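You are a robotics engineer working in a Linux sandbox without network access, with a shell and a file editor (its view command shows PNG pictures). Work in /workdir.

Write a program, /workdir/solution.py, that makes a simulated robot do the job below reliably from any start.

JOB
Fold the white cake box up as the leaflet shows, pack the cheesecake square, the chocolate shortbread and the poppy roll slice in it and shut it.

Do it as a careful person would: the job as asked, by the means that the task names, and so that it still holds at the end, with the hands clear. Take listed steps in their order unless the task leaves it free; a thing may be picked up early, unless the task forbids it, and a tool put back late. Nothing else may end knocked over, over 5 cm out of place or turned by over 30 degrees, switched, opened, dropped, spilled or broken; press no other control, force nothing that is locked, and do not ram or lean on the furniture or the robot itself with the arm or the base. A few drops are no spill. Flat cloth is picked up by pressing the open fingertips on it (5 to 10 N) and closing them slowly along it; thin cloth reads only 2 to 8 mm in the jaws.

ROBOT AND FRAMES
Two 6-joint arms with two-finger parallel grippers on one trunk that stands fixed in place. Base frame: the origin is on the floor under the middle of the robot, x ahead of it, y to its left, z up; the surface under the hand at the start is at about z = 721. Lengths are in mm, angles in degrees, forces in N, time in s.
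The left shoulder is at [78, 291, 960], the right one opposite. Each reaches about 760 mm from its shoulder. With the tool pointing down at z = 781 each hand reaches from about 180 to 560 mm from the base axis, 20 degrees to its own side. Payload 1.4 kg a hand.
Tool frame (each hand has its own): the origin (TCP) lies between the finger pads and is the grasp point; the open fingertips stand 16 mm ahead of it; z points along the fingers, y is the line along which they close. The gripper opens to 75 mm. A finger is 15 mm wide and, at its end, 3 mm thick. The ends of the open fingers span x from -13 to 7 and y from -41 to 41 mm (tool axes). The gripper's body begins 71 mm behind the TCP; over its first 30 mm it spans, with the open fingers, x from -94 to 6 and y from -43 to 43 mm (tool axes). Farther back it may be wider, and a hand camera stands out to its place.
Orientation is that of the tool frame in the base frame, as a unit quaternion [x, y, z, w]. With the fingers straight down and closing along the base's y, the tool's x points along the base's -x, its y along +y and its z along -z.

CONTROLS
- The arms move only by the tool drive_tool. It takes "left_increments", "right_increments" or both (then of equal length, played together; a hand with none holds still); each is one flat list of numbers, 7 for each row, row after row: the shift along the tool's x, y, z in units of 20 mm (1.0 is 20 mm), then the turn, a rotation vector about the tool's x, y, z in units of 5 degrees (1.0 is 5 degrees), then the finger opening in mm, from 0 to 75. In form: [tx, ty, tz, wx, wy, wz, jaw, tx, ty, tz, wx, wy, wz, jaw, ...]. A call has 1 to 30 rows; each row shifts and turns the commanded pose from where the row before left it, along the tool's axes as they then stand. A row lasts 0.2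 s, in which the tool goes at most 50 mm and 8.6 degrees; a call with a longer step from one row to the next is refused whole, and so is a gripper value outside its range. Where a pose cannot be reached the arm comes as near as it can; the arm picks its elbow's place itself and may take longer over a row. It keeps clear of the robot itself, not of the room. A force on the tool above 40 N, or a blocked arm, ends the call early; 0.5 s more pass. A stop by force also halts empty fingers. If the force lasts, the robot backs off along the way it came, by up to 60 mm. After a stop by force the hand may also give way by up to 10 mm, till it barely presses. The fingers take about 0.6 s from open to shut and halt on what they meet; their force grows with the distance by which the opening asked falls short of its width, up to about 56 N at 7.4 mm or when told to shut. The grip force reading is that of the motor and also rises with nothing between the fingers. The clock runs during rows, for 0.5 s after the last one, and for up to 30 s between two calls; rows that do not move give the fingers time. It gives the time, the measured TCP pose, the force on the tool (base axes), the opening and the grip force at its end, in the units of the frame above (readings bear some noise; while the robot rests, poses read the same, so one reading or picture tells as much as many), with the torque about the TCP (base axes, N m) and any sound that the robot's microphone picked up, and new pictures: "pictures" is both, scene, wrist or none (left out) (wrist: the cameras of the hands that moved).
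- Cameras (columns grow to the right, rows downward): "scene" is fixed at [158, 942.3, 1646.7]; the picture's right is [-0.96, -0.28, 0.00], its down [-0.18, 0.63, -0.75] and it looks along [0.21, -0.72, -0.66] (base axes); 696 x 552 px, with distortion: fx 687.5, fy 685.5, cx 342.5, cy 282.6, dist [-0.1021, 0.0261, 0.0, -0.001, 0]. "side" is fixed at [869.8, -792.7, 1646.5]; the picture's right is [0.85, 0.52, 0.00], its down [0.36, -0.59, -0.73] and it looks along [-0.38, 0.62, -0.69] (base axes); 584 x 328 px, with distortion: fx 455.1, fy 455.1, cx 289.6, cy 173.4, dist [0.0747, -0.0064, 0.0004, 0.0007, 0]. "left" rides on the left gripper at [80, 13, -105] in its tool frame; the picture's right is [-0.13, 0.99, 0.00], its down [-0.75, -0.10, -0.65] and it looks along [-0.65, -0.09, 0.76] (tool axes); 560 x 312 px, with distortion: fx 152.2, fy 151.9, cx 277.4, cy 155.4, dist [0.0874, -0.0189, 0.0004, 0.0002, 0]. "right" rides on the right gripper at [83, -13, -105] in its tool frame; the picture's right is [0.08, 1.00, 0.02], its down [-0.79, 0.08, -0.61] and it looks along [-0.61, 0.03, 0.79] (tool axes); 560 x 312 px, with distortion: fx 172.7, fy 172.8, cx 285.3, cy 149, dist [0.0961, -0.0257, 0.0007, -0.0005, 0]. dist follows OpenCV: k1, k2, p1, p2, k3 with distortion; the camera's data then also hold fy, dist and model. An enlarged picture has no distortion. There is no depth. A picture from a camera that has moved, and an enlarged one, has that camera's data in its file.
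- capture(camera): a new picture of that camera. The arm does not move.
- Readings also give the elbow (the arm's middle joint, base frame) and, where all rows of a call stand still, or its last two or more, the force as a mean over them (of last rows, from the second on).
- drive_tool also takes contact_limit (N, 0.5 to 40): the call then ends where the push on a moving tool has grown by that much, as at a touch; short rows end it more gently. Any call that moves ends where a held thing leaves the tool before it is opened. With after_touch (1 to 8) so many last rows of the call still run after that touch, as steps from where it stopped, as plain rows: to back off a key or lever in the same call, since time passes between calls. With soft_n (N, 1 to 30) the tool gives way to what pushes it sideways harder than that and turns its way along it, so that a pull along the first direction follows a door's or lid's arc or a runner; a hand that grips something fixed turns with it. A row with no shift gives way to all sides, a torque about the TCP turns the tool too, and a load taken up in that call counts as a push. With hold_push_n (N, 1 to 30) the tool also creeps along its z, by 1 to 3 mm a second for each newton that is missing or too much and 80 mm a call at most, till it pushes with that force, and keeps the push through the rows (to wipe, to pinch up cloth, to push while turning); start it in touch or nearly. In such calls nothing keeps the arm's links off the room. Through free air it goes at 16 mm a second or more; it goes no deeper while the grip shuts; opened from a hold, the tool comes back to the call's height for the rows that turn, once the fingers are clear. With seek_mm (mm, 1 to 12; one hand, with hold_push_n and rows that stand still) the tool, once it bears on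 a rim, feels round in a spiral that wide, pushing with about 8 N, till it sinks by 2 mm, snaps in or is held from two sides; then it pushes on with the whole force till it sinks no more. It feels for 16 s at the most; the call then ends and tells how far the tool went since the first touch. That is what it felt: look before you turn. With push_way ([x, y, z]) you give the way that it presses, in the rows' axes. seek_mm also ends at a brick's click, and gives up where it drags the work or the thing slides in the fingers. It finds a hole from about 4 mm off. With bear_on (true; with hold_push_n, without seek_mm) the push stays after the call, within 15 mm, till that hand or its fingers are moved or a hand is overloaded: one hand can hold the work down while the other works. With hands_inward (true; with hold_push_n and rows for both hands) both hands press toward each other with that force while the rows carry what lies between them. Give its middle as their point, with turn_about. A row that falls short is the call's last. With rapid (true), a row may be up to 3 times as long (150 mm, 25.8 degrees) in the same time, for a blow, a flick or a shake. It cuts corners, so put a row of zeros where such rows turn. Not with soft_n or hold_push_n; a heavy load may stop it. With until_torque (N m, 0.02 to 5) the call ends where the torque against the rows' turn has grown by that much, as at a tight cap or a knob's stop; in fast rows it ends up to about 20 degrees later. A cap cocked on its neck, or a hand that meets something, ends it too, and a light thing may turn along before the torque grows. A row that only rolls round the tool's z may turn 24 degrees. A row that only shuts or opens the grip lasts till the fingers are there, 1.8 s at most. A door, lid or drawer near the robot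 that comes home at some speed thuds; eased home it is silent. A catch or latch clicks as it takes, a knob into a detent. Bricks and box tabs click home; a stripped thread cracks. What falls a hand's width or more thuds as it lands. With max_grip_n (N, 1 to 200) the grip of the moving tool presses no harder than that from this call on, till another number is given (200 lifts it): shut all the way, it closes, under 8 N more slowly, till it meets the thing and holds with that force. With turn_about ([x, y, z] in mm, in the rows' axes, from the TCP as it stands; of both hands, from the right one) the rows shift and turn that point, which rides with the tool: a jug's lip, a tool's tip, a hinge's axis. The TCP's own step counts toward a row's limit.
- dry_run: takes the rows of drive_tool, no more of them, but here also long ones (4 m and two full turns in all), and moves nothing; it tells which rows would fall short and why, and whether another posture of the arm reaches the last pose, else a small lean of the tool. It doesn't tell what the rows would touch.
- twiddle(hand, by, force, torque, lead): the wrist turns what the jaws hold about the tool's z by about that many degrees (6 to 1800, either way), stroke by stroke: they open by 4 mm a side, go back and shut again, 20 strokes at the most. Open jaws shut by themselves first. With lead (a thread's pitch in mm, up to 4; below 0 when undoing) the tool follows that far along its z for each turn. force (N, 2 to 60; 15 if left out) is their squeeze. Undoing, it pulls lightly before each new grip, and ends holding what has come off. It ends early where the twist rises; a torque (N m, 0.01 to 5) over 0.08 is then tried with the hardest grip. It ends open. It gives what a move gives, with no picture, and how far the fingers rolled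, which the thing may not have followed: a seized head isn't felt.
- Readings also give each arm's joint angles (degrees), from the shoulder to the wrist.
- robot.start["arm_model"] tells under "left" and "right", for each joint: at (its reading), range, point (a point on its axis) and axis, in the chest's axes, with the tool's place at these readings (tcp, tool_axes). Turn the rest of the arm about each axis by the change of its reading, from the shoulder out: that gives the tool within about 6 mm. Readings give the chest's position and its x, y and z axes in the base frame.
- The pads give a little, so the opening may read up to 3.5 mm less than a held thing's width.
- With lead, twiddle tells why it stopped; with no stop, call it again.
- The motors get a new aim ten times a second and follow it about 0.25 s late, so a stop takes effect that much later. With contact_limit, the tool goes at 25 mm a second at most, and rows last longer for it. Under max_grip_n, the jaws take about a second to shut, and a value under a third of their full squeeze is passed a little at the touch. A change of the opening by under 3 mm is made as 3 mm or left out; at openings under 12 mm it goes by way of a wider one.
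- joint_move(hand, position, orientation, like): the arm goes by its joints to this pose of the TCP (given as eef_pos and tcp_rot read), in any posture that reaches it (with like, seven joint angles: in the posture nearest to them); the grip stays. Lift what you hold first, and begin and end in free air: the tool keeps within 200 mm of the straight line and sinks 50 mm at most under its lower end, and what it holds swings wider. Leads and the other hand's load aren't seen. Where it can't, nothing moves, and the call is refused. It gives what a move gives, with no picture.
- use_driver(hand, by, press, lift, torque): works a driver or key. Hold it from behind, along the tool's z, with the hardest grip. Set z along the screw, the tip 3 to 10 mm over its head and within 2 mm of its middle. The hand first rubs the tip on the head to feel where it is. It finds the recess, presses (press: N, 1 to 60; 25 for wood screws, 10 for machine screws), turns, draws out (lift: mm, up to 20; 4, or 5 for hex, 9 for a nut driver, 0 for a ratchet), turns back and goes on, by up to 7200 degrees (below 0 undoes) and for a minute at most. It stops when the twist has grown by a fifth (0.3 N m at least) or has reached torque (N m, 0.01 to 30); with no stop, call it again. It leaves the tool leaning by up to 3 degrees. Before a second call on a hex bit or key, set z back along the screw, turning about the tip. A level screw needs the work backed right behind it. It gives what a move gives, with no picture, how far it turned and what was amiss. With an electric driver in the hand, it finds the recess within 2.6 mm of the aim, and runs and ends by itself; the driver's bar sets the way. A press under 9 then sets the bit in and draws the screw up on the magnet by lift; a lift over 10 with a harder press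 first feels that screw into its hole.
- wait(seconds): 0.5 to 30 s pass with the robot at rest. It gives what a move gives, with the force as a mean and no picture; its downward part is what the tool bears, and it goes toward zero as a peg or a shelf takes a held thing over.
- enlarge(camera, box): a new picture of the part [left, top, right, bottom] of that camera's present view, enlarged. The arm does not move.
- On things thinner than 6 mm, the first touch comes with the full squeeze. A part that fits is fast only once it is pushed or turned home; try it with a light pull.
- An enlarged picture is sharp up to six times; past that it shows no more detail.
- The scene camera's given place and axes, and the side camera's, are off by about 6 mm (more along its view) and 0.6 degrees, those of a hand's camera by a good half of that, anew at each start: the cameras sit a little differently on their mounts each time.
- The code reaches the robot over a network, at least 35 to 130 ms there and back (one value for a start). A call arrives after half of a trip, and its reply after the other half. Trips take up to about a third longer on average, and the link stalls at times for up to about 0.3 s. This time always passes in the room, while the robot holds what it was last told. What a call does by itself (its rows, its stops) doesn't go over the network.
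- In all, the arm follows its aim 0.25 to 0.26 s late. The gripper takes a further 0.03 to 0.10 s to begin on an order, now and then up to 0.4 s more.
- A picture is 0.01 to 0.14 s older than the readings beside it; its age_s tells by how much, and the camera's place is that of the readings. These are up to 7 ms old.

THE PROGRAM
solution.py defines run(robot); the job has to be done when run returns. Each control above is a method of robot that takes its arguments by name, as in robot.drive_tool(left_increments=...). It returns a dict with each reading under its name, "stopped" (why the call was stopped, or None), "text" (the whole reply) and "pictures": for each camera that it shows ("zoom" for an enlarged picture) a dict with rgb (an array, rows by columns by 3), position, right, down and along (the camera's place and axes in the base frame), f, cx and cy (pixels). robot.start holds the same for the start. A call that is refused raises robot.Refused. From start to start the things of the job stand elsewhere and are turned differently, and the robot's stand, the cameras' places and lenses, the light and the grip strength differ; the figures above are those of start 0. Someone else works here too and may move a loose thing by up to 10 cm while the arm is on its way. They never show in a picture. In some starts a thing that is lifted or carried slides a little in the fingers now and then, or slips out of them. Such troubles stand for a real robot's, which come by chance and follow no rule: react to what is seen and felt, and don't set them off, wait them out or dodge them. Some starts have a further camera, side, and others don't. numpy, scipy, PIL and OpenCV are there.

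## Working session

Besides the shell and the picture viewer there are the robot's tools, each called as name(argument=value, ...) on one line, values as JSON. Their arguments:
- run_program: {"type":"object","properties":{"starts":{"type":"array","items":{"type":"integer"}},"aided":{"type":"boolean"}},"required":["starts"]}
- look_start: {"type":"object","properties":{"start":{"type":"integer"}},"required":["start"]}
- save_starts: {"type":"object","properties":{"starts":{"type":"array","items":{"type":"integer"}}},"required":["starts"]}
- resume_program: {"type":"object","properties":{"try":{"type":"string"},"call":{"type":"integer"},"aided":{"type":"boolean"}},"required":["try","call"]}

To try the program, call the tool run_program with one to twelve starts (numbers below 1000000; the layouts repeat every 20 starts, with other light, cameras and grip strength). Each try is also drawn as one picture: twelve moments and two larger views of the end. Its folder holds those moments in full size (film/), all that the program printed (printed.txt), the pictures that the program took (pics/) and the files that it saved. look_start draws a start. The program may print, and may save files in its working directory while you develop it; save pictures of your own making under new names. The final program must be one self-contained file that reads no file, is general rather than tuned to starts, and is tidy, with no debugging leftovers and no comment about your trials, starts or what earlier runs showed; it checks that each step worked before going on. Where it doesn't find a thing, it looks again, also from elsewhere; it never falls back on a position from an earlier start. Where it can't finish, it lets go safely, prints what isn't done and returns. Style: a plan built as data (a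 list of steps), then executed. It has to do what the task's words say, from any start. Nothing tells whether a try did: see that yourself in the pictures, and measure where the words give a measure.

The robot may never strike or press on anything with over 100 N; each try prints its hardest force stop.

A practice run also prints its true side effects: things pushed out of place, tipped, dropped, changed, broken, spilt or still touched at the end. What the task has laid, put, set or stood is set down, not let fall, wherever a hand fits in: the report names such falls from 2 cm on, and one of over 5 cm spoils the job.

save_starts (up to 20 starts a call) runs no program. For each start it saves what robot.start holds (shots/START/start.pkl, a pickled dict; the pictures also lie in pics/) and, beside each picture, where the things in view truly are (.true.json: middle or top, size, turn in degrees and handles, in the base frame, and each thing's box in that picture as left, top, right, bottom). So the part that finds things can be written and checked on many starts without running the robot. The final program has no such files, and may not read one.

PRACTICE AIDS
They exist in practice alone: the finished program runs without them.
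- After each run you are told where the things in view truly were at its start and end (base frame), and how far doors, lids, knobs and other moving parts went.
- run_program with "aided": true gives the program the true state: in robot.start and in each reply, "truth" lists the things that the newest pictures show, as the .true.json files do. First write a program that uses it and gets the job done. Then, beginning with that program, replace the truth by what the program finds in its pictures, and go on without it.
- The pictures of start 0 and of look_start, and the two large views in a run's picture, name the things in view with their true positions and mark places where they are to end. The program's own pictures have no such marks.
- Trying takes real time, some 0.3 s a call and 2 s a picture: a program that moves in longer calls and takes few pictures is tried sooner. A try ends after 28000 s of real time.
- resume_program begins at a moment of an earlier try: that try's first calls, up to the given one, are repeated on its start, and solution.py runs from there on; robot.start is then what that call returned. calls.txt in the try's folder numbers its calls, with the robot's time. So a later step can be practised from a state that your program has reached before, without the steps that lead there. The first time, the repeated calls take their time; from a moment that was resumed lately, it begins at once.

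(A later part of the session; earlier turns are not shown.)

```bash
cd /workdir && cat src/10_geom.py src/20_arm.py src/30_box.py
```

```text
import re
from collections import namedtuple
from itertools import product

import cv2
import numpy as np
from scipy.spatial import cKDTree
from scipy.spatial.distance import cdist
from scipy.spatial.transform import Rotation

HANDS = ("left", "right")
X, Y, Z = np.eye(3)


# ---------------------------------------------------------------- geometry

def vec(*a):
    return np.array(a, float)


def unit(v):
    v = np.asarray(v, float)
    return v / (np.linalg.norm(v) or 1.)


def skew(a):
    return np.array([[0, -a[2], a[1]], [a[2], 0, -a[0]], [-a[1], a[0], 0]])


def rot(axis, deg):
    k, t = skew(unit(axis)), np.radians(deg)
    return np.eye(3) + np.sin(t) * k + (1 - np.cos(t)) * k @ k


def spin(axis, angles):
    """Rotation matrices about one unit axis for an array of angles in radians."""
    k, t = skew(axis), np.asarray(angles)[..., None, None]
    return np.eye(3) + np.sin(t) * k + (1 - np.cos(t)) * (k @ k)


def rotvec(R):
    w = vec(R[2, 1] - R[1, 2], R[0, 2] - R[2, 0], R[1, 0] - R[0, 1]) / 2
    s, c = np.linalg.norm(w), (np.trace(R) - 1) / 2
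    if c < -0.99:
        return Rotation.from_matrix(R).as_rotvec()
    return w if s < 1e-9 else w * np.arctan2(s, c) / s


def turn(w):
    """Rotation matrix of a rotation vector in radians."""
    size = np.linalg.norm(w)
    return np.eye(3) if size < 1e-12 else rot(w, np.degrees(size))


def pose(p, R=np.eye(3)):
    T = np.eye(4)
    T[:3, :3], T[:3, 3] = R, p
    return T


def inv(T):
    return pose(-T[:3, :3].T @ T[:3, 3], T[:3, :3].T)


def apply(T, p):
    return np.asarray(p, float) @ T[:3, :3].T + T[:3, 3]


def about(point, R):
    return pose(point - R @ point, R)


def twist(x, centre):
    """Shift x[:3] (mm) and turn x[3:] (degrees) about a centre."""
    return pose(x[:3]) @ about(centre, turn(np.radians(x[3:])))


def blend(A, B, s):
    w = rotvec(B[:3, :3] @ A[:3, :3].T)
    return pose(A[:3, 3] + s * (B[:3, 3] - A[:3, 3]), turn(s * w) @ A[:3, :3])


def apart(A, B):
    """Distance (mm) and angle (degrees) between two poses."""
    return (np.linalg.norm(A[:3, 3] - B[:3, 3]),
            np.degrees(np.linalg.norm(rotvec(B[:3, :3] @ A[:3, :3].T))))


def sind(deg):
    return np.sin(np.radians(deg))


def cosd(deg):
    return np.cos(np.radians(deg))


def heading(v):
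    return np.degrees(np.arctan2(v[1], v[0]))


def wrap(deg, period=360):
    return (deg + period / 2) % period - period / 2


class Failure(Exception):
    """A step that cannot be carried out."""


# ---------------------------------------------------------------- arms

TIP = vec(0, 0, 16)                                 # middle of the shut fingertips
JOINTS = [0, 1, 3, 4, 5, 6]                         # the readings hold one dummy joint
SQUARE = np.radians([0, 0, 90, 0, 90, 0])           # upper arm upright, the rest level
STIFFNESS = vec(80, 80, 80, 10, 10, 10)             # N m / rad
STICTION = np.radians([.29, .66, .48, .46, .53, .44])
BACKLASH = np.radians(.18)
LINK_MASS = vec(0, 1.3, .9, .46, .35, .6)
FREE = np.zeros(6)                                  # no push

# Balls (x, y, z, radius) that fill the gripper with its camera, and one finger.
HAND_BALLS = np.array([(x, y, -80, 19) for x in (-5, -42, -79) for y in (-33, 0, 33)] + [
    (-44, 0, -110, 36), (-44, 0, -140, 34), (-44, 0, -170, 38),
    (25, 0, -92, 16), (55, 0, -104, 18), (90, 0, -118, 28)], float)
FINGER_BALLS = np.array([(0, 1, 9, 7), (-3, 2, -2, 9), (-18, 2, -8, 8), (-4, 4, -20, 10),
                         (-32, 4, -25, 10), (-8, 8, -48, 14), (-38, 8, -48, 14),
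                         (-66, 8, -54, 14)], float)
FINGERS = 2 * len(FINGER_BALLS)

Way = namedtuple("Way", "pose jaw push", defaults=[FREE])


def downward(azimuth, pitch=0.):
    """Fingers down, tool x toward an azimuth, the tips swung that way by a pitch."""
    return rot(Z, azimuth) @ rot(X, 180) @ rot(Y, pitch)


def placed(point, R, at=TIP):
    """The tool pose that has a point of the tool at a point in space."""
    return pose(np.asarray(point, float) - R @ np.asarray(at, float), R)


def wrench(T, *pushes):
    """Force and moment about the fingertips of (tool point, force) pairs."""
    return sum(np.r_[f, np.cross(T[:3, :3] @ (np.asarray(p) - TIP), f)] for p, f in pushes)


class Arm:
    """Kinematics of one arm, with the errors between its readings and the truth."""

    # joint offsets (deg), camera shift (mm) and turn (deg), sag of joints 2 to 5 (deg / N m)
    PRIOR = np.r_[np.zeros(12), .09, .04, .35, .3]
    SPREAD = np.r_[1, 1, 1, 2, 2, 3.5, 3, 3, 3, .4, .4, .4, .05, .05, .25, .5]

    def __init__(self, start, name):
        model = start["arm_model"][name]
        self.name = name
        self.side = 1 if name == "left" else -1
        self.low, self.high = np.radians(np.array(model["range"])[JOINTS]).T
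        self.q = np.radians(np.array(model["at"])[JOINTS])
        T, p = pose(start["chest position"]), []
        for i, angle in zip(JOINTS, np.degrees(SQUARE - self.q)):
            p.append(apply(T, model["point"][i]))
            T = T @ about(np.array(model["point"][i]), rot(model["axis"][i], angle))
        wrist = vec(p[4][0], p[5][1], p[5][2])
        self.foot = vec(p[0][0], p[0][1], p[1][2])
        self.bones = np.diff([self.foot, p[1], p[2], p[3], wrist, apply(T, model["tcp"])], axis=0)
        self.bones[:, 1] = 0
        self.errors = self.PRIOR.copy()
        self.way = np.zeros(6)
        self.read(start)
        self.jaw = min(self.width, 75.)
        self.restart(self.reading)

    def restart(self, command):
        """Take a pose as the one that the motors are aiming at."""
        self.command = command
        self.q_goal = self.ik(command)[0]
        self.trim, self.lead = np.zeros((2, 6))
        self.push = FREE

    def read(self, reply):
        self.reading = pose(reply[self.name + "_eef_pos"],
                            Rotation.from_quat(reply[self.name + "_tcp_rot"]).as_matrix())
        q = np.radians(np.array(reply[self.name + "_joint angles"])[JOINTS])
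        T, J = self.jacobian(q)
        q = q + np.linalg.pinv(J[:3]) @ (self.reading[:3, 3] - T[:3, 3])
        self.way = np.clip(self.way + (q - self.q) / BACKLASH, -1, 1)
        self.q = q
        self.width = reply[self.name + "_width"]
        self.grip = reply[self.name + "_grasp_force"]

    def links(self, q):
        """Tool pose, and a point and the axis of each joint; q may be a stack."""
        d = np.moveaxis(q - SQUARE, -1, 0)
        axes = (-self.side * Z, Y, Y, Y, self.side * Z, -self.side * X)
        bones = (*self.bones[:4], np.zeros(3), self.bones[4])
        R, p = np.eye(3), np.broadcast_to(self.foot, q.shape[:-1] + (3,))
        points, lines = [], []
        for axis, bone, angle in zip(axes, bones, d):
            R = R @ spin(axis, angle)
            points.append(p)
            lines.append(R @ axis)
            p = p + R @ bone
        T = np.zeros(q.shape[:-1] + (4, 4))
        T[..., :3, :3], T[..., :3, 3], T[..., 3, 3] = R @ spin(Y, np.pi / 2), p, 1
        return T, np.stack(points, -2), np.stack(lines, -2)

    def fk(self, q):
        return self.links(q)[0]

    def ik(self, T):
        """Joint angles for a pose or a stack of them, and the degrees left to a limit."""
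        T = np.asarray(T)
        R = T[..., :3, :3] @ spin(Y, -np.pi / 2)
        w = T[..., :3, 3] - R @ self.bones[4] - self.foot
        swing = np.arctan2(w[..., 1], w[..., 0])
        M = spin(Z, -swing) @ R
        dip = (np.arctan2(-M[..., 2, 0], M[..., 0, 0]) + np.pi / 2) % (2 * np.pi) - np.pi / 2
        shoulder, upper, fore, neck = self.bones[:4, 0] - 1j * self.bones[:4, 2]
        span = np.hypot(w[..., 0], w[..., 1]) - 1j * w[..., 2] - shoulder - neck * np.exp(1j * dip)
        cosine = (abs(span) ** 2 - abs(upper) ** 2 - abs(fore) ** 2) / abs(2 * upper * fore)
        elbow = np.arccos(np.clip(cosine, -1, .99)) - np.angle(fore / upper)
        lift = np.angle(span / (upper + fore * np.exp(1j * elbow)))
        q = SQUARE + np.stack([-self.side * swing, lift, elbow, dip - lift - elbow,
                               self.side * np.arcsin(np.clip(M[..., 1, 0], -1, 1)),
                               self.side * np.arctan2(M[..., 1, 2], M[..., 1, 1])], -1)
        spare = np.degrees(np.minimum(q - self.low, self.high - q)).min(-1)
        return q, np.minimum(spare, (abs(upper) + abs(fore) - abs(span)) / 2.5)

    def spare(self, poses):
        return self.ik(poses)[1].min()

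    def jacobian(self, q, at=np.zeros(3)):
        T, points, axes = self.links(q)
        return T, np.r_[np.cross(axes, apply(T, at) - points).T, axes.T]

    def weight(self, q):
        """Torque of gravity at each joint."""
        T, p, axes = self.links(q)
        centres = np.array([p[0], *(p[1:4] + p[2:5]) / 2, *apply(T, [[-44, 0, -131], [-40, 0, -90]])])
        mass = np.cumsum(LINK_MASS[::-1])[::-1]
        lever = np.cumsum((LINK_MASS[:, None] * centres)[::-1], 0)[::-1] - mass[:, None] * p
        return 9.81e-3 * (lever[:, 0] * axes[:, 1] - lever[:, 1] * axes[:, 0])

    def bend(self, q, way=0., errors=None, push=FREE):
        """True joint angles less the read ones."""
        errors = self.errors if errors is None else errors
        load = self.weight(q)
        sag = np.r_[0, errors[12:16], 0] * load
        if push.any():
            torque = self.jacobian(q, TIP)[1].T @ push / 1000
            load, sag = load - torque, sag - vec(.04, .04, .04, .2, .2, .2) * torque
        return np.radians(errors[:6] + sag) + BACKLASH * np.clip(load / .05 - way, -1, 1)

    @property
    def pose(self):
        """Where the tool truly is."""
        return self.fk(self.q + self.bend(self.q, self.way, push=self.push))

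    @property
    def goal(self):
        """Where the tool was last sent."""
        return self.fk(self.q_goal + self.bend(self.q_goal, push=self.push))

    def balls(self, q, jaw):
        """Centres and radii of balls that fill fingers, hand and arm; q may be a stack."""
        T, p, axes = self.links(q)
        finger = FINGER_BALLS + [0, jaw / 2, 0, 0]
        hand = np.r_[finger, finger * [1, -1, 1, 1], HAND_BALLS]
        centres = hand[:, :3] @ np.swapaxes(T[..., :3, :3], -1, -2) + T[..., None, :3, 3]
        shoulder, elbow, neck, wrist = (p[..., i:i + 1, :] for i in (1, 2, 3, 4))
        crook = elbow + .24 * np.cross(neck - elbow, axes[..., 2:3, :])
        s = np.linspace(0, 1, 6)[:, None]
        return (np.concatenate([centres, wrist + 48 * self.side * axes[..., 4:5, :],
                                crook + s * (neck - crook), elbow + s[:4] * (shoulder - elbow)], -2),
                np.r_[hand[:, 3], 38, [40] * 6, [45] * 4])

    def aim(self, way):
        """The commanded pose that takes the hand to a true pose, where it gives a push."""
        q, spare = self.ik(way.pose)
        if spare < 0:
            note("out of reach", self.name, float(spare), np.degrees(q))
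        q = np.clip(q, self.low, self.high)
        q = q - self.bend(q - self.bend(q), push=way.push)
        self.lead = np.clip(self.lead + (q - self.q_goal) / np.radians(.15), -1, 1)
        self.q_goal, self.push, self.jaw = q, way.push, float(np.clip(way.jaw, 0, 75))
        give = self.jacobian(q, TIP)[1].T @ way.push / 1000 / STIFFNESS
        aim = np.clip(q + give + self.trim + .85 * STICTION * self.lead,
                      self.low + [.03, .03, .33, .03, .03, .03], self.high - .03)
        return self.fk(aim)


# ---------------------------------------------------------------- the box

Panel = namedtuple("Panel", "parent hinge axis outline")
CARD = 1.6                                          # thickness
WALL = 52.                                          # height of the walls
ENDS = {1: "far", -1: "near"}


def cut_blank():
    """The blank in its own frame: x across, y toward the front wall, z out of the base."""
    def both(*half):
        return [*half, *((-x, y) for x, y in half[::-1])]

    parts = {
        "base": (None, (0, 0), X, both((86, -89.6), (86, 89.6))),
        "front wall": ("base", (0, 89.6), X, both((86.8, 89.6), (86.8, 141.7))),
        "wall top": ("front wall", (0, 141.7), X, both((83.7, 141.7), (83.7, 146.4))),
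        "inner wall": ("wall top", (0, 146.4), X, both(
            (83.6, 146.4), (80.8, 196.6), (66, 196.6), (64, 198.6), (31.5, 198.6), (29.5, 196.6))),
        "back wall": ("base", (0, -89.6), -X, both((86, -141.6), (86, -89.6))),
        "lid": ("back wall", (0, -141.6), -X, both((82.7, -313.6), (82.7, -141.6))),
        "flap": ("lid", (0, -313.6), -X, both((66.7, -358.6), (78.5, -313.6)))}
    for g, end in ENDS.items():
        def mirrored(*points):
            return [(g * x, y) for x, y in points][::g]

        parts[end + " side"] = ("base", (86 * g, 0), -g * Y, mirrored(
            (86, -87.1), (138, -87.1), (138, 87.2), (86, 87.2)))
        parts[end + " front ear"] = (end + " side", (112 * g, 87.2), X, mirrored(
            (88, 87.2), (136.5, 87.2), (136.5, 127), (126.7, 146.6), (88, 146.6)))
        parts[end + " back ear"] = (end + " side", (112 * g, -87.1), -X, mirrored(
            (88, -144), (126.7, -144), (136.5, -124.4), (136.5, -87.1), (88, -87.1)))
        parts[end + " wing"] = ("lid", (82.6 * g, -228), -g * Y, mirrored(
            (82.6, -309), (127.5, -292), (127.5, -196), (119, -178), (110, -164.5),
            (100.5, -154.5), (91.5, -148.5), (82.6, -146.8)))
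    return {name: Panel(parent, vec(*hinge, 0), axis, np.array([(*p, 0) for p in outline], float))
            for name, (parent, hinge, axis, outline) in parts.items()}


def fill(outline, step):
    """Points spread over a flat outline and along its rim."""
    shape = np.float32(outline[:, :2])
    low, high = shape.min(0), shape.max(0)
    grid = product(*(np.arange(a + step / 2, b, step) for a, b in zip(low, high)))
    inner = [(x, y, 0) for x, y in grid if cv2.pointPolygonTest(shape, (float(x), float(y)), False) > 0]
    rim = [np.linspace(a, b, int(np.linalg.norm(b - a) / step) + 1, endpoint=False)
           for a, b in zip(outline, np.roll(outline, -1, 0))]
    return np.vstack(rim + inner)


PANELS = cut_blank()
SPECKS = {name: fill(panel.outline, 12) for name, panel in PANELS.items()}


class Box:
    """Where the box is and how far each crease is folded (degrees)."""

    def __init__(self, T, folds=None):
        self.T = T
        self.folds = dict.fromkeys(PANELS, 0.) if folds is None else dict(folds)

    def folded(self, folds):
        return Box(self.T, {**self.folds, **folds})

    def legs(self, *stops):
        """For each of some sets of folds, the shapes on the way to it, ten degrees apart."""
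        legs, box = [], self
        for folds in stops:
            n = 1 + int(max(abs(angle - box.folds[name]) for name, angle in folds.items()) / 10)
            legs.append([box.folded({name: box.folds[name] + k / n * (angle - box.folds[name])
                                     for name, angle in folds.items()}) for k in range(n + 1)])
            box = legs[-1][-1]
        return legs

    def moved(self, T):
        return Box(T, self.folds)

    def frame(self, name):
        """What takes a panel from the flat blank to its place in the room."""
        panel = PANELS[name]
        if panel.parent is None:
            return self.T
        return self.frame(panel.parent) @ about(panel.hinge, rot(panel.axis, self.folds[name]))

    def at(self, name, x, y, z=0.):
        return apply(self.frame(name), [x, y, z])

    def cloud(self):
        return np.vstack([apply(self.frame(name), SPECKS[name]) for name in PANELS])



FLAT = Box(np.eye(4))
```

```bash
cd /workdir && cat src/40_rig.py
```

```text
# ---------------------------------------------------------------- moving

ARM_GAP = 18.                                       # least room between the two arms
SHELF = vec(-200, -440, 795), vec(165, 440, 925)    # what the hands must leave to the robot's body


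def gap(a, b):
    """Least distance between two sets of balls."""
    (p, r), (q, s) = a, b
    p, q = p.reshape(-1, 3), q.reshape(-1, 3)
    return (cdist(p, q) - np.resize(r, len(p))[:, None] - np.resize(s, len(q))).min()


def raised(T, height):
    return pose(height * Z) @ T


def backed(T, distance):
    return T @ pose(-distance * Z)


class Rig:
    """Moves the two arms by true poses."""

    def __init__(self, robot):
        self.robot = robot
        self.reply = robot.start
        self.arms = {h: Arm(robot.start, h) for h in HANDS}
        self.heard = ""
        self.table = 0.
        self.clutter = cKDTree(np.zeros((1, 3)))

    def other(self, hand):
        return HANDS[hand == "left"]

    def take(self, reply):
        self.reply = reply
        self.heard += reply.get("heard") or ""
        for arm in self.arms.values():
            arm.read(reply)

    def wait(self, seconds):
        self.take(self.robot.wait(seconds=seconds))

    def rows(self, paths):
        """The drive rows of {hand: [Way, ...]}, and the entry that each row belongs to."""
        rows, entries = {h: [] for h in paths}, []
        for i in range(max(map(len, paths.values()))):
            aims = {h: self.arms[h].aim(p[min(i, len(p) - 1)]) for h, p in paths.items()}
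            n = 1 + int(max(max(apart(self.arms[h].command, T) / vec(45, 8)) for h, T in aims.items()))
            entries += [i] * n
            for h, T in aims.items():
                arm = self.arms[h]
                stops = [blend(arm.command, T, k / n) for k in range(n + 1)]
                for A, B in zip(stops, stops[1:]):
                    step = inv(A) @ B
                    rows[h].append([*step[:3, 3] / 20, *np.degrees(rotvec(step[:3, :3])) / 5, arm.jaw])
                arm.command = T
        return rows, entries

    def play(self, paths, slips=3, **options):
        """Drive the hands along their ways; the card may slip in the fingers so many times."""
        resting = {h: [Way(arm.goal, arm.jaw, arm.push)] for h, arm in self.arms.items()}
        rows, entries = self.rows(paths)
        for i in range(0, len(entries), 30):
            self.take(self.robot.drive_tool(**options, **{
                h + "_increments": [float(x) for r in rows[h][i:i + 30] for x in r] for h in rows}))
            trace(self, paths)
            why = self.reply["stopped"] or any("out of reach" in key for key in self.reply) and "out of reach"
            if why:
                self.anchor()
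                row = re.search(r"row (\d+)", why)
                if "held thing" not in why or not slips:
                    raise Failure(why)
                k = entries[min(i + (int(row[1]) if row else 30), len(entries)) - 1]
                return self.play({**resting, **{h: p[min(k, len(p) - 1):] for h, p in paths.items()}},
                                 slips - 1, **options)

    def anchor(self):
        """Make sure of the poses that the motors aim at, since rows only add to them."""
        for hand, arm in self.arms.items():
            for shift in ([0, 0, 0], [10, 0, 10], [25, 15 * arm.side, 25]):
                T = pose(shift) @ arm.reading
                try:
                    self.take(self.robot.joint_move(hand=hand, position=T[:3, 3].tolist(),
                                                    orientation=Rotation.from_matrix(T[:3, :3]).as_quat().tolist()))
                    break
                except self.robot.Refused:
                    T = arm.reading
            arm.restart(T)

    def line(self, hand, *goals, jaw=None, push=FREE, step=20., swing=5., after=None):
        """Rows along straight lines through the goals; the push changes gradually."""
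        arm = self.arms[hand]
        at, opening, now = after or Way(arm.goal, arm.jaw, arm.push)
        poses, rows = [], []
        for goal in goals:
            n = 1 + int(max(apart(at, goal) / vec(step, swing)))
            poses += [blend(at, goal, (k + 1) / n) for k in range(n)]
            at = goal
        while poses or np.linalg.norm(push - now) > 1e-6:
            now = push + (now - push) * max(0, 1 - 3 / (np.linalg.norm((push - now)[:3]) + 1e-9))
            rows.append(Way(poses.pop(0) if poses else at, opening if jaw is None else jaw, now))
        return rows

    def move(self, hand, *goals, **how):
        return self.play({hand: self.line(hand, *goals, **how)})

    def follow(self, hand, *knots, step=8., swing=4.):
        """Go through some ways, with pose and opening changing together."""
        arm = self.arms[hand]
        rows = []
        for a, b in zip((Way(arm.goal, arm.jaw, arm.push), *knots), knots):
            n = 1 + int(max(*apart(a.pose, b.pose) / vec(step, swing), abs(b.jaw - a.jaw) / 14))
            rows += [Way(blend(a.pose, b.pose, s), a.jaw + s * (b.jaw - a.jaw), a.push + s * (b.push - a.push))
                     for s in np.arange(1, n + 1) / n]
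        self.play({hand: rows})

    def jaws(self, hand, opening, **options):
        arm = self.arms[hand]
        rows = 2 + int(abs(opening - arm.width) / 25)
        return self.play({hand: [Way(arm.goal, opening, arm.push)] * rows}, **options)

    def settle(self, hand, tolerance=1.5, tries=2):
        """Take out what friction has left of the way to the goal."""
        arm = self.arms[hand]
        for _ in range(tries):
            if np.linalg.norm(apply(arm.pose, TIP) - apply(arm.goal, TIP)) < tolerance:
                break
            e = arm.q_goal + arm.bend(arm.q_goal) - arm.q - arm.bend(arm.q, arm.way)
            matters = np.abs(e) * np.linalg.norm(arm.jacobian(arm.q, TIP)[1][:3], axis=0) > .6
            arm.trim = arm.trim + np.where(matters, e, 0)
            arm.lead = np.where(matters & (e * arm.lead < 0), .6 * np.sign(e), arm.lead)
            self.play({hand: [Way(arm.goal, arm.jaw, arm.push)]})
        arm.trim = np.zeros(6)

    def sweep(self, hand, poses, jaw):
        """The balls of an arm at each of some poses."""
        arm = self.arms[hand]
        return arm.balls(arm.ik(poses)[0], jaw)

    def body(self, hand):
        arm = self.arms[hand]
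        return arm.balls(np.array([arm.q, arm.ik(arm.command)[0]]), arm.width)

    def shelf_gap(self, balls):
        p, r = balls
        return (np.linalg.norm(p - np.clip(p, *SHELF), axis=-1) - r).min()

    def room_gap(self, balls):
        p, r = balls
        return (np.minimum(self.clutter.query(p, distance_upper_bound=120)[0], p[..., 2] - self.table) - r).min()

    def route(self, hand, goal):
        """Joint angles along a free way to a pose, or None."""
        arm, beside = self.arms[hand], self.body(self.other(hand))

        def room(q):
            balls = arm.balls(q, max(arm.width, arm.jaw))
            return vec(gap(balls, beside), self.shelf_gap(balls), self.room_gap(balls))

        def through(poses):
            knots, spare = arm.ik([here, *poses, goal])
            if poses and spare[1:-1].min() < 6:
                return None
            q = np.vstack([np.linspace(a, b, 2 + int(np.abs((b - a) / np.radians([2, 2, 2, 3, 3, 4])).max()))[1:]
                           for a, b in zip(knots, knots[1:])])
            return q if (room(q) >= needed).all() else None

        here = arm.goal
        needed = np.minimum(room(arm.ik([here, goal])[0]) - 2, vec(ARM_GAP + 15, 15, 22))
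        random = np.random.default_rng(0)
        tries = [[]] + [[raised(T, max(0, top - T[2, 3])) for T in (here, goal)]
                        for top in max(here[2, 3], goal[2, 3]) + vec(0, 30, 60, 100, 150)]
        for k in range(240):
            shift = random.normal(size=3) * (20 + k / 3) + vec(0, arm.side * k / 3, 40)
            via = pose(shift) @ blend(here, goal, random.uniform())
            tries.append([[via], [raised(here, 50), via, raised(goal, 50)],
                          [pose(shift) @ here, pose(shift) @ goal]][k % 3])
        return next((q for q in map(through, tries) if q is not None), None)

    def travel(self, hand, goal, jaw=None):
        """Go through free air; the other arm makes room where it has to."""
        arm = self.arms[hand]
        if gap(self.sweep(hand, [goal], 75), self.body(self.other(hand))) < ARM_GAP - 5:
            self.park(self.other(hand))
        q = self.route(hand, goal)
        if q is None and not self.arms[self.other(hand)].push.any():
            self.park(self.other(hand))
            q = self.route(hand, goal)
        if q is None:
            raise Failure(f"the {hand} hand has no free way")
        ways = [Way(T, arm.jaw, FREE) for T in arm.fk(q[1::2])]
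        return self.play({hand: ways + [Way(goal, arm.jaw if jaw is None else jaw, FREE)] * 2})

    def park(self, hand):
        arm = self.arms[hand]
        for x, y, z in ((200, 40, 190), (180, 0, 230), (160, 90, 200)):
            goal = placed(vec(*arm.foot[:2], self.table) + [x, arm.side * y, z], downward(180, -10))
            q = self.route(hand, goal)
            if q is not None:
                return self.play({hand: [Way(T, arm.jaw, FREE) for T in (*arm.fk(q[1::2]), goal)]})
        raise Failure(f"the {hand} hand cannot get out of the way")
```

```bash
cd /workdir && cat src/60_fold.py
```

```text
# ---------------------------------------------------------------- folding

HEEL = -6.                                          # tool x of the fingertip's blunt corner
PRESS = 16.                                         # newtons that pin the card down
CREASE_TIME = 5.                                    # seconds for a held fold to take its set

Option = namedtuple("Option", "hand poses jaw detail")


def rest_after(angle):
    """The angle to which a crease springs back."""
    return max(0., .62 * (angle - 13))


def width_of(name):
    """Distance from a panel's crease to its free edge."""
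    panel = PANELS[name]
    return ((panel.outline - panel.hinge) @ np.cross(Z, panel.axis)).max()


def shut_to(angle):
    """The box in its own frame, with the back wall upright and the lid at an angle."""
    return FLAT.folded({"back wall": 90, "lid": angle})


class Folder:
    """The moves that fold the box."""

    def __init__(self, rig, eyes):
        self.rig, self.eyes = rig, eyes

    @property
    def box(self):
        return self.eyes.box

    def ranked(self, options, enough=25.):
        """The options that the arms can reach as (merit, option, balls), the best first."""
        found = []
        for i, option in enumerate(options):
            spare = self.rig.arms[option.hand].spare(option.poses)
            if spare > 5:
                balls = self.rig.sweep(option.hand, option.poses, option.jaw)
                over = (balls[0][:, FINGERS:, 2] - balls[1][FINGERS:]).min() - self.rig.table
                merit = min(spare, self.rig.shelf_gap(balls), over, enough) - 1e-4 * i
                found.append((merit, option, balls))
        return sorted((f for f in found if f[0] > 5), key=lambda f: -f[0])

    def choose(self, options, enough=25.):
        found = self.ranked(options, enough)
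        if not found:
            raise Failure("it is out of reach")
        merit, option, balls = found[0]
        note("choose", merit, option.hand, option.detail)
        other = self.rig.other(option.hand)
        if gap(balls, self.rig.body(other)) < 3 * ARM_GAP:
            self.rig.park(other)
        return option

    def choose_pair(self, firsts, seconds):
        """An option of each list, such that the two arms keep clear of each other."""
        best, most = None, 5
        seconds = self.ranked(seconds)
        for merit, first, balls in self.ranked(firsts)[:25]:
            for worth, second, others in seconds:
                if min(merit, worth) <= most:
                    break
                if second.hand != first.hand:
                    score = min(merit, worth, 5 + (gap(balls, others) - ARM_GAP) / 2)
                    if score > most:
                        best, most = (first, second), score
        if best is None:
            raise Failure("there is no room for both hands")
        note("pair", most, [(o.hand, o.detail) for o in best])
        return best

    def holds(self, spots, box=None):
        """Ways to press the open fingertips on one of some flat spots of the box."""
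        cloud = (box or self.box).cloud()
        standing = cKDTree(np.r_[cloud[cloud[:, 2] > self.rig.table + 8], np.zeros((1, 3))])
        for spot, hand, pitch, azimuth in product(spots, HANDS, (-15, 0, -30, -45, 15), range(0, 360, 20)):
            T = self.box.T @ placed([*spot, CARD / 2], downward(azimuth, pitch), (HEEL * np.sign(pitch), 0, 16))
            poses = [T, raised(T, 75)]
            if self.rig.arms[hand].spare(poses) > 10:
                p, r = self.rig.sweep(hand, poses, 50)
                if (standing.query(p)[0] - r).min() > 8:
                    yield Option(hand, poses, 50, (spot, azimuth, pitch))

    def hold(self, option, force):
        hand, (T, above, *_), jaw, _ = option
        self.rig.travel(hand, above, jaw)
        self.rig.move(hand, raised(T, 12), raised(T, 4), raised(T, -2))
        self.rig.move(hand, T, push=wrench(T, (TIP, -force * Z)))

    def let_go(self, hand):
        T = self.rig.arms[hand].goal
        self.rig.move(hand, T)
        self.rig.move(hand, raised(T, 8), raised(T, 75))

    def edge_options(self, name, places, tilts, pitches=(20, 14, 27, 9)):
        """Ways to set the jaws across a crease that lies on the table."""
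        panel = PANELS[name]
        out = np.cross(Z, panel.axis)
        for pitch, along, hand, way in product(pitches, places, HANDS, (1, -1)):
            H = self.box.T @ pose(panel.hinge + along * panel.axis, rot(Z, heading(out)))
            R = downward(90 * way, pitch)
            poses = [H @ placed(p, rot(-Y, tilt) @ R) for p, tilt in tilts]
            yield Option(hand, poses, 75, (along, way, pitch))

    def edge_frame(self, name, option):
        """The crease's frame (x outward, z up), the tool's turn in it, and the outer finger."""
        panel, (along, way, pitch) = PANELS[name], option.detail
        H = self.box.T @ pose(panel.hinge + along * panel.axis, rot(Z, heading(np.cross(Z, panel.axis))))
        return H, downward(90 * way, pitch), way

    def prise(self, name, length, fold, places):
        """Lift a lying panel: one fingertip pins the card down, the other pad rolls the edge up."""
        rig = self.rig
        roll = 24 if fold < 1.5 and name != "wall top" else 40
        option = self.choose(self.edge_options(
            name, places, (((25, 0, 0), -5), ((25, 0, 70), -5), ((10, 0, 25), roll))))
        hand, arm = option.hand, rig.arms[option.hand]
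        H, R, way = self.edge_frame(name, option)
        reach, height = length * cosd(fold), length * sind(fold)

        def finger(width):
            return vec(HEEL, way * width / 2, 16)

        def stance(point, tilt, at):
            return H @ placed(point, rot(-Y, tilt) @ R, at)

        outer, inner, inward = finger(73), finger(-73), -H[:3, 0]
        rig.travel(hand, stance([reach + 9, 0, 65], -5, outer), 73)
        rig.move(hand, stance([reach + 9, 0, 12], -5, outer))
        rig.move(hand, stance([reach + 9, 0, -2], -5, outer), step=5)
        goal = reach - 3
        for _ in range(4):
            T = stance([goal, 0, -2], -5, outer)
            rig.move(hand, T, step=3, push=wrench(T, (outer, inward - Z)))
            short = apply(inv(H) @ arm.pose, outer)[0] - (reach - 2)
            if short < 0:
                break
            goal -= short + 2
        T = stance(apply(inv(H) @ arm.pose, outer) * [1, 1, 0] - 2 * Z, -1.2, outer)
        rig.move(hand, T, swing=2, push=wrench(T, (outer, inward - 2 * Z)))
        rig.move(hand, T, push=wrench(T, (outer, inward - 2 * Z), (inner, -PRESS * Z)))
        rig.jaws(hand, 67)
        pin = apply(inv(H) @ arm.pose, finger(-arm.width)) * [1, 1, 0]
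        behind, ways = arm.width - reach, []
        for angle in np.arange(fold + 4, 100, 4):
            edge = vec(behind + length * cosd(angle), length * sind(angle))
            width = np.sqrt(edge @ edge - height ** 2)
            tilt = heading(edge) - heading((width, height))
            if tilt <= roll:
                T = stance(pin, tilt - 1.2, finger(-width))
                ways.append(Way(T, min(67, width - 2), wrench(T, (finger(-width), -PRESS * Z))))
        rig.play({hand: ways})
        rig.wait(2)
        T = stance(pin, 5, finger(-75))
        rig.play({hand: ways[::-2] + rig.line(hand, T, jaw=75, after=ways[0])})
        rig.move(hand, raised(T, 8), raised(T, 65))

    def stand(self, name, target):
        """Gather a half-raised wall into the jaws and crease it well past upright."""
        rig, fold = self.rig, self.box.folds[name]
        option = self.choose(self.edge_options(
            name, (0, 50, -50), (((30, 0, 4), 0), ((25, 0, 80), 0), ((0, 0, 6), target - 90))))
        hand, arm = option.hand, rig.arms[option.hand]
        H, R, way = self.edge_frame(name, option)
        heel = vec(HEEL, 0, 16)

        def astride(width, height):
            return H @ placed([width / 2 - width / 7, 0, height], R, heel)

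        wide = min(75, WALL * cosd(fold) + 30)
        rig.travel(hand, astride(wide, 75), wide)
        rig.move(hand, astride(wide, 15), astride(wide, 4))
        rig.play({hand: [Way(astride(w, 4), w, FREE) for w in (*np.linspace(wide, 0, 12), 0, 0)]})
        T = H @ about(np.zeros(3), rot(-Y, target - 90)) @ inv(H) @ astride(
            0, max(3, apply(inv(H) @ arm.pose, heel)[2]))
        rig.move(hand, T, swing=4, push=wrench(T, (TIP, -3 * Z)))
        rig.wait(2)
        rig.move(hand, astride(0, 5))
        rig.play({hand: [Way(astride(w, 6), w, FREE) for w in (15, 30, 45)]})
        rig.move(hand, astride(45, 75))

    def overfold(self, name, force, angle=150):
        """Lean a standing wall in by its top and press it over, so that it springs back to upright."""
        rig, fold, reach = self.rig, self.box.folds[name], width_of(name) - 13
        option = self.choose(self.edge_options(
            name, (0, 50, -50), (((12, 0, 38), 0), ((12, 0, 80), 0), ((-25, 0, 30), 40), ((-38, 0, 14), 40)),
            (0, 12, -12, 24, -24)))
        hand = option.hand
        H, R, way = self.edge_frame(name, option)

        def on(angle, width, push=0., outer=True):
            at = vec(HEEL * np.sign(option.detail[2]), outer * way * width / 2, 16)
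            T = H @ placed([reach * cosd(angle), 0, reach * sind(angle)], rot(-Y, np.clip(angle - 90, 0, 40)) @ R, at)
            return Way(T, width, wrench(T, (at, -push * Z)))

        first = on(fold, 40, outer=False)
        rig.travel(hand, raised(first.pose, 40), 40)
        rig.move(hand, first.pose, step=12)
        rig.follow(hand, on(fold + 8, 0), on(fold + 8, 0), on(90, 0), on(110, 0, 1), on(130, 0, 4), swing=6)
        rig.follow(hand, on(134, 14, 6), on(134, 14, 6))
        rig.follow(hand, on(142, 14, force), on(angle, 14, force), step=3)
        rig.wait(CREASE_TIME)
        last = on(90, 36, outer=False)
        rig.follow(hand, on(136, 14, 6), on(130, 0, 4), on(130, 0, 4), on(110, 0, 1), on(92, 0), last, swing=7)
        rig.move(hand, raised(last.pose, 40))

    def pinches(self, name, grasps, legs, leads=(0, 2, 4), flips=(1, -1)):
        """Ways to hold a panel by its faces while the box goes through some legs of shapes.

        A grasp is a point of the panel and the direction in which the fingers point there.
        With a lead, the closing jaws gather the panel into a later shape of the first leg."""
        frames = [shape.frame(name) for leg in legs for shape in leg]
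        ends = np.cumsum([len(leg) for leg in legs])
        for lead, (point, direction), hand, flip in product(leads, grasps, HANDS, flips):
            z = vec(cosd(direction), sind(direction), 0)
            arc = [F @ placed([*point, 0], np.c_[np.cross(flip * Z, z), flip * Z, z]) for F in frames[lead:]]
            first = placed(legs[0][0].at(name, *point), arc[0][:3, :3], (0, -flip * min(12, 4 * lead), 16))
            yield Option(hand, [backed(first, 55), first, *arc], 56, (ends - lead, direction, flip, lead))

    def crease(self, option, meanwhile=None):
        """Pinch a free panel, lead it through its legs, letting each fold set, and let go."""
        rig, (hand, (above, first, *arc), jaw, (ends, *_)) = self.rig, option
        rig.travel(hand, above, jaw)
        rig.move(hand, first, step=12)
        rig.follow(hand, Way(arc[0], 0), Way(arc[0], 0), Way(arc[0], 0))
        if meanwhile:
            meanwhile()
        for a, b in zip((1, *ends), ends):
            rig.move(hand, *arc[a:b], swing=7)
            if b < len(arc):
                rig.wait(CREASE_TIME)
        rig.jaws(hand, 36)
        rig.move(hand, backed(rig.arms[hand].goal, 55))

    def ear(self, g, end, spots):
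        name = f"{ENDS[g]} {end} ear"
        y = PANELS[name].hinge[1]
        keen, legs = g if y > 0 else -g, self.box.legs({name: 160}, {name: 96})
        options = [option for flip, leans in ((keen, (0, 15, -12)), (-keen, (15, 6, 25))) for option in self.pinches(
            name, [((121 * g, y + 44 * np.sign(y)), 90 + 90 * g + keen * lean) for lean in leans], legs, flips=[flip])]
        work, hold = self.choose_pair(options, self.holds(spots))
        self.hold(hold, 12)
        self.crease(work)
        self.let_go(hold.hand)

    def behind(self, detail, point, tilt, width=0.):
        """The tool leaning back over the lid, with its upper fingertip at a point of the box."""
        azimuth, pitch = detail
        at = (HEEL * np.sign(pitch), -cosd(azimuth) * width / 2, 16)
        return Way(self.box.T @ placed(point, rot(X, tilt) @ downward(azimuth, pitch), at), width)

    def back(self, reach, onward):
        """Tip the box so that a finger gets under the lid, and push lid and back wall upright."""
        rig = self.rig

        def ways(detail):
            under = [self.behind(detail, [0, -reach - y, z], 45) for y, z in ((62, 85), (42, 14), (0, 10))]
            up = [self.behind(detail, FLAT.folded({"back wall": a, "lid": 12}).at("lid", 0, -reach, -4), np.clip(95 - a, 20, 45))
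                  for a in range(10, 91, 10)]
            return under, up, [self.behind(detail, *knot) for knot in onward]

        options = [Option(hand, [w.pose for part in ways(detail) for w in part], 0, detail)
                   for hand in HANDS for detail in product((180, 0), (0, -15, 15, -30, 30))]
        work, hold = self.choose_pair(options, self.handles(["front wall"], (0, 50, -50), (0, TIPPED), 3))
        hand, (under, up, rest) = work.hand, ways(work.detail)
        _, _, level, tipped, _ = hold.poses
        self.seize(hold)
        rig.travel(hand, under[0].pose, 0)
        rig.follow(hand, under[1], step=20)
        rig.move(hold.hand, tipped, swing=3)
        rig.follow(hand, under[2], up[0], step=15)
        rig.move(hold.hand, level, swing=3, push=wrench(level, (TIP, -6 * Z)))
        rig.follow(hand, *up[1:], step=20)
        rig.wait(CREASE_TIME)
        self.release(hold)
        return hand, rest

    def raise_back(self):
        hand, down = self.back(333, [(FLAT.folded({"back wall": a}).at("lid", 0, -333, -4), np.clip(95 - a, 20, 45))
                                     for a in (85, 70, 55, 40, 28)])
        self.rig.follow(hand, *down, step=20)
        self.rig.move(hand, backed(down[-1].pose, 50))

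    def lay_lid(self):
        option = self.choose([o._replace(poses=[o.poses[0], raised(o.poses[0], 170)])
                              for o in self.holds([(0, -215)], self.box.folded({"back wall": 0}))])
        self.hold(option, 4)
        self.rig.wait(CREASE_TIME)
        self.let_go(option.hand)

    def lower_lid(self):
        hand, over = self.back(293, [(shut_to(lid).at("lid", 0, -141.6 - s, -3), tilt, width) for lid, s, tilt, width in (
            (22, 130, 22, 0), (34, 108, 27, 20), (46, 86, 33, 45), (55, 70, 39, 65), (61, 58, 44, 75))])
        block = self.ranked([Option(self.rig.other(hand), [self.box.T @ placed(p, rot(-X, 52) @ downward(*detail))
                                                           for p in ([0, 135, 70], [0, 110, 22], [0, 94, 22])], 0, detail)
                             for detail in product((180, 0), (0, -15, 15, -30, 30))])[0][1]
        DBG['on']=True
        self.rig.travel(block.hand, block.poses[0], 0)
        self.rig.move(block.hand, *block.poses[1:])
        for w in over: self.rig.follow(hand, w, step=10); peek(hand)
        self.rig.move(block.hand, backed(block.poses[1], 70))
        return hand

    def tuck(self, hand):
        """One fingertip leads the lid down while the other bends the flap in behind the front wall."""
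        rig = self.rig

        def ways(azimuth, pitch):
            def way(back, front):
                span = front - back
                width = np.linalg.norm(span)
                at = (HEEL * np.sign(pitch), cosd(azimuth) * width / 2, 16)
                return Way(self.box.T @ placed(back, rot(X, heading(span[1:])) @ downward(azimuth, pitch), at), width)

            def across(lid, ahead, below, lift=0):
                shape = shut_to(lid)
                return way(shape.at("lid", 0, -282, -1) + lift * Z, shape.at("lid", 0, -313.6) + [0, ahead, lift - below])

            return [across(*knot) for knot in ((66, 42, 22, 50), (66, 42, 22), (66, 20, 22), (66, 0, 22), (73, -4, 22),
                                               (80, -6, 21), (82, 0, 3), (84, -12, 0), (90, -12, 0))]

        option = self.ranked([Option(hand, [w.pose for w in ways(*detail)], 60, detail)
                              for detail in product((180, 0), (0, -15, 15, -30, 30))])[0][1]
        path = ways(*option.detail)
        rig.travel(hand, path[0].pose, path[0].jaw)
        for w in path[1:]: rig.follow(hand, w, step=5); peek(hand)
        T = path[-1].pose
        rig.move(hand, T, push=wrench(T, (TIP, -2 * Z)))
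        rig.wait(2 * CREASE_TIME)
        self.let_go(hand)

    def slide(self, target):
        """Drag the flat blank under the fingertips."""
        rig, shift = self.rig, target @ inv(self.box.T)
        options = [Option(hand, [T, raised(T, 75), shift @ T, raised(shift @ T, 75)], 75, (y, azimuth, pitch))
                   for y, pitch, hand, azimuth in product((-50, 0, 50, -200), (0, -15, -30), HANDS, range(0, 360, 30))
                   for T in [self.box.T @ placed([0, y, CARD / 2], downward(azimuth, pitch), (-HEEL, 0, 16))]]
        option = self.choose(options, 15)
        hand, T = option.hand, option.poses[2]
        self.hold(option, 7)
        rig.move(hand, T, step=10, swing=2,
                 push=wrench(T, (TIP, 2.5 * unit(T[:3, 3] - option.poses[0][:3, 3]) - 7 * Z)))
        self.let_go(hand)

    def handles(self, names, places, leans, lift):
        """Ways to take a standing wall from above, lift the box by it and lean it as given."""
        for name, pitch, along, hand, way in product(names, (0, -15, 15, -30, -42), places, HANDS, (1, -1)):
            H, R, _ = self.edge_frame(name, Option(hand, [], 0, (along, way, pitch)))
            out = WALL * cosd(min(90, self.box.folds[name] + leans[0])) / 2
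            frames = [H @ pose(np.zeros(3), rot(Y, lean)) for lean in leans]
            held = [F @ placed([0, 0, 18], R) for F in frames]
            yield Option(hand, [*(frames[0] @ placed([out, 0, z], R) for z in (73, 18)), *held, raised(held[0], lift)],
                         44, (name, pitch, along, way))

    def seize(self, option):
        hand, (above, first, T, *_), jaw, _ = option
        self.rig.travel(hand, above, jaw)
        self.rig.move(hand, first, step=14)
        self.rig.play({hand: [Way(blend(first, T, s), jaw * (1 - s), FREE) for s in (.3, .6, 1, 1, 1)]})

    def release(self, option):
        hand, (above, first, *_), jaw, _ = option
        T = self.rig.arms[hand].goal
        self.rig.move(hand, T)
        self.rig.play({hand: [Way(blend(T, first, s), jaw * s, FREE) for s in (.3, .6, 1, 1)]})
        self.rig.move(hand, above)

    def carry(self, target, names):
        """Move the box along the table by one of its standing walls."""
        shift = target @ inv(self.box.T)
        option = self.choose([o._replace(poses=[*o.poses, *(shift @ T for T in o.poses)]) for name in names
                              for o in self.handles([name], (0, 50, -50), [90 - self.box.folds[name]], 3)], 15)
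        self.seize(option)
        self.rig.move(option.hand, option.poses[3], option.poses[7], option.poses[6], step=10, swing=2)
        self.release(option._replace(poses=option.poses[4:]))

    def front(self):
        """Raise the front wall, roll the inner wall over the ears and squeeze its tabs home."""
        rig, box = self.rig, self.box

        def bent(*angles):
            return Box(np.eye(4)).folded(dict(zip(("front wall", "wall top", "inner wall"), angles)))

        def ways(azimuth, pitch):
            def way(point, tilt, width, up=0.):
                at = (HEEL * np.sign(pitch), cosd(azimuth) * width / 2, 16 - up)
                return Way(box.T @ placed(point, rot(-X, tilt) @ downward(azimuth, pitch), at), width)

            under = [way([0, 210, z], 40, 0) for z in (60, 12, 2)]
            up = [way(bent(*a).at("inner wall", 0, 194, -4), 40, 0, 15) for a in ((5, 2, 2), (15, 7, 7), (30, 10, 10))]
            up += [way(bent(*a).at("inner wall", 0, 182, -3), 40, width) for a, width in (((56, 8, 8), 30), ((80, 7, 7), 56))]
            roll = []
            for angles, height, clear in ROLL:
                shape = bent(*angles)
                inner = shape.at("inner wall", 0, 183, -1)
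                span = shape.at("front wall", 0, 89.6 + height, -1 - clear) - inner
                roll.append(way(inner, np.clip(-heading(span[1:]), 0, 38) * (sum(angles) < 250), np.linalg.norm(span)))
            return under, up, roll

        options = [Option(hand, [w.pose for part in ways(*detail) for w in part], 50, detail)
                   for hand in HANDS for detail in product((180, 0), (0, -15, 15, -30, 30))]
        work, hold = self.choose_pair(options, self.handles(("near side", "far side"), (0, 40, -40, 70, -70), (3, -2), 35))
        hand, (under, up, roll) = work.hand, ways(*work.detail)
        _, _, leaning, upright, lifted = hold.poses
        down = wrench(leaning, (TIP, -15 * Z))
        self.seize(hold)
        rig.travel(hand, under[0].pose, 0)
        rig.follow(hand, *under[1:], step=20)
        rig.move(hold.hand, lifted, step=10)
        rig.follow(hand, up[0])
        rig.follow(hold.hand, Way(leaning, 0))
        rig.move(hold.hand, leaning, push=down)
        rig.follow(hand, *up[1:])
        rig.move(hold.hand, upright, push=down)
        rig.follow(hand, *roll, step=5, swing=3)
        self.latch(hand, downward(*work.detail), HEEL * np.sign(work.detail[1]))
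        self.release(hold)

    def latch(self, hand, R, corner):
        """Squeeze the tabs along the base, then slide the inner wall down till they click."""
        rig, arm = self.rig, self.rig.arms[hand]

        def astride(height, width, jaw=None):
            return Way(self.box.T @ placed([0, 90.5 - width / 2, height], R, (corner, 0, 16)), width if jaw is None else jaw)

        rig.heard = ""
        for height, rise in ((12, 6), (8, 12), (5, 18)):
            rig.follow(hand, astride(height, 22))
            rig.follow(hand, astride(height + rise / 2, 12), *[astride(height + rise, 7, 0)] * 3)
            if arm.width < 8.5:
                rig.jaws(hand, 0, max_grip_n=8)
                T = astride(5, 7).pose
                rig.move(hand, T, push=wrench(T, (TIP, -13 * Z)))
                rig.move(hand, T)
            rig.play({hand: [astride(8, 22)] * 3}, max_grip_n=200)
            if "click" in rig.heard:
                break
        rig.move(hand, astride(75, 22).pose)


ROLL = (((90, 40, 13), 44, 4), ((90, 75, 13), 34, 4), ((90, 92, 28), 24, 3), ((90, 92, 55), 20, 2))
TIPPED = 12
```

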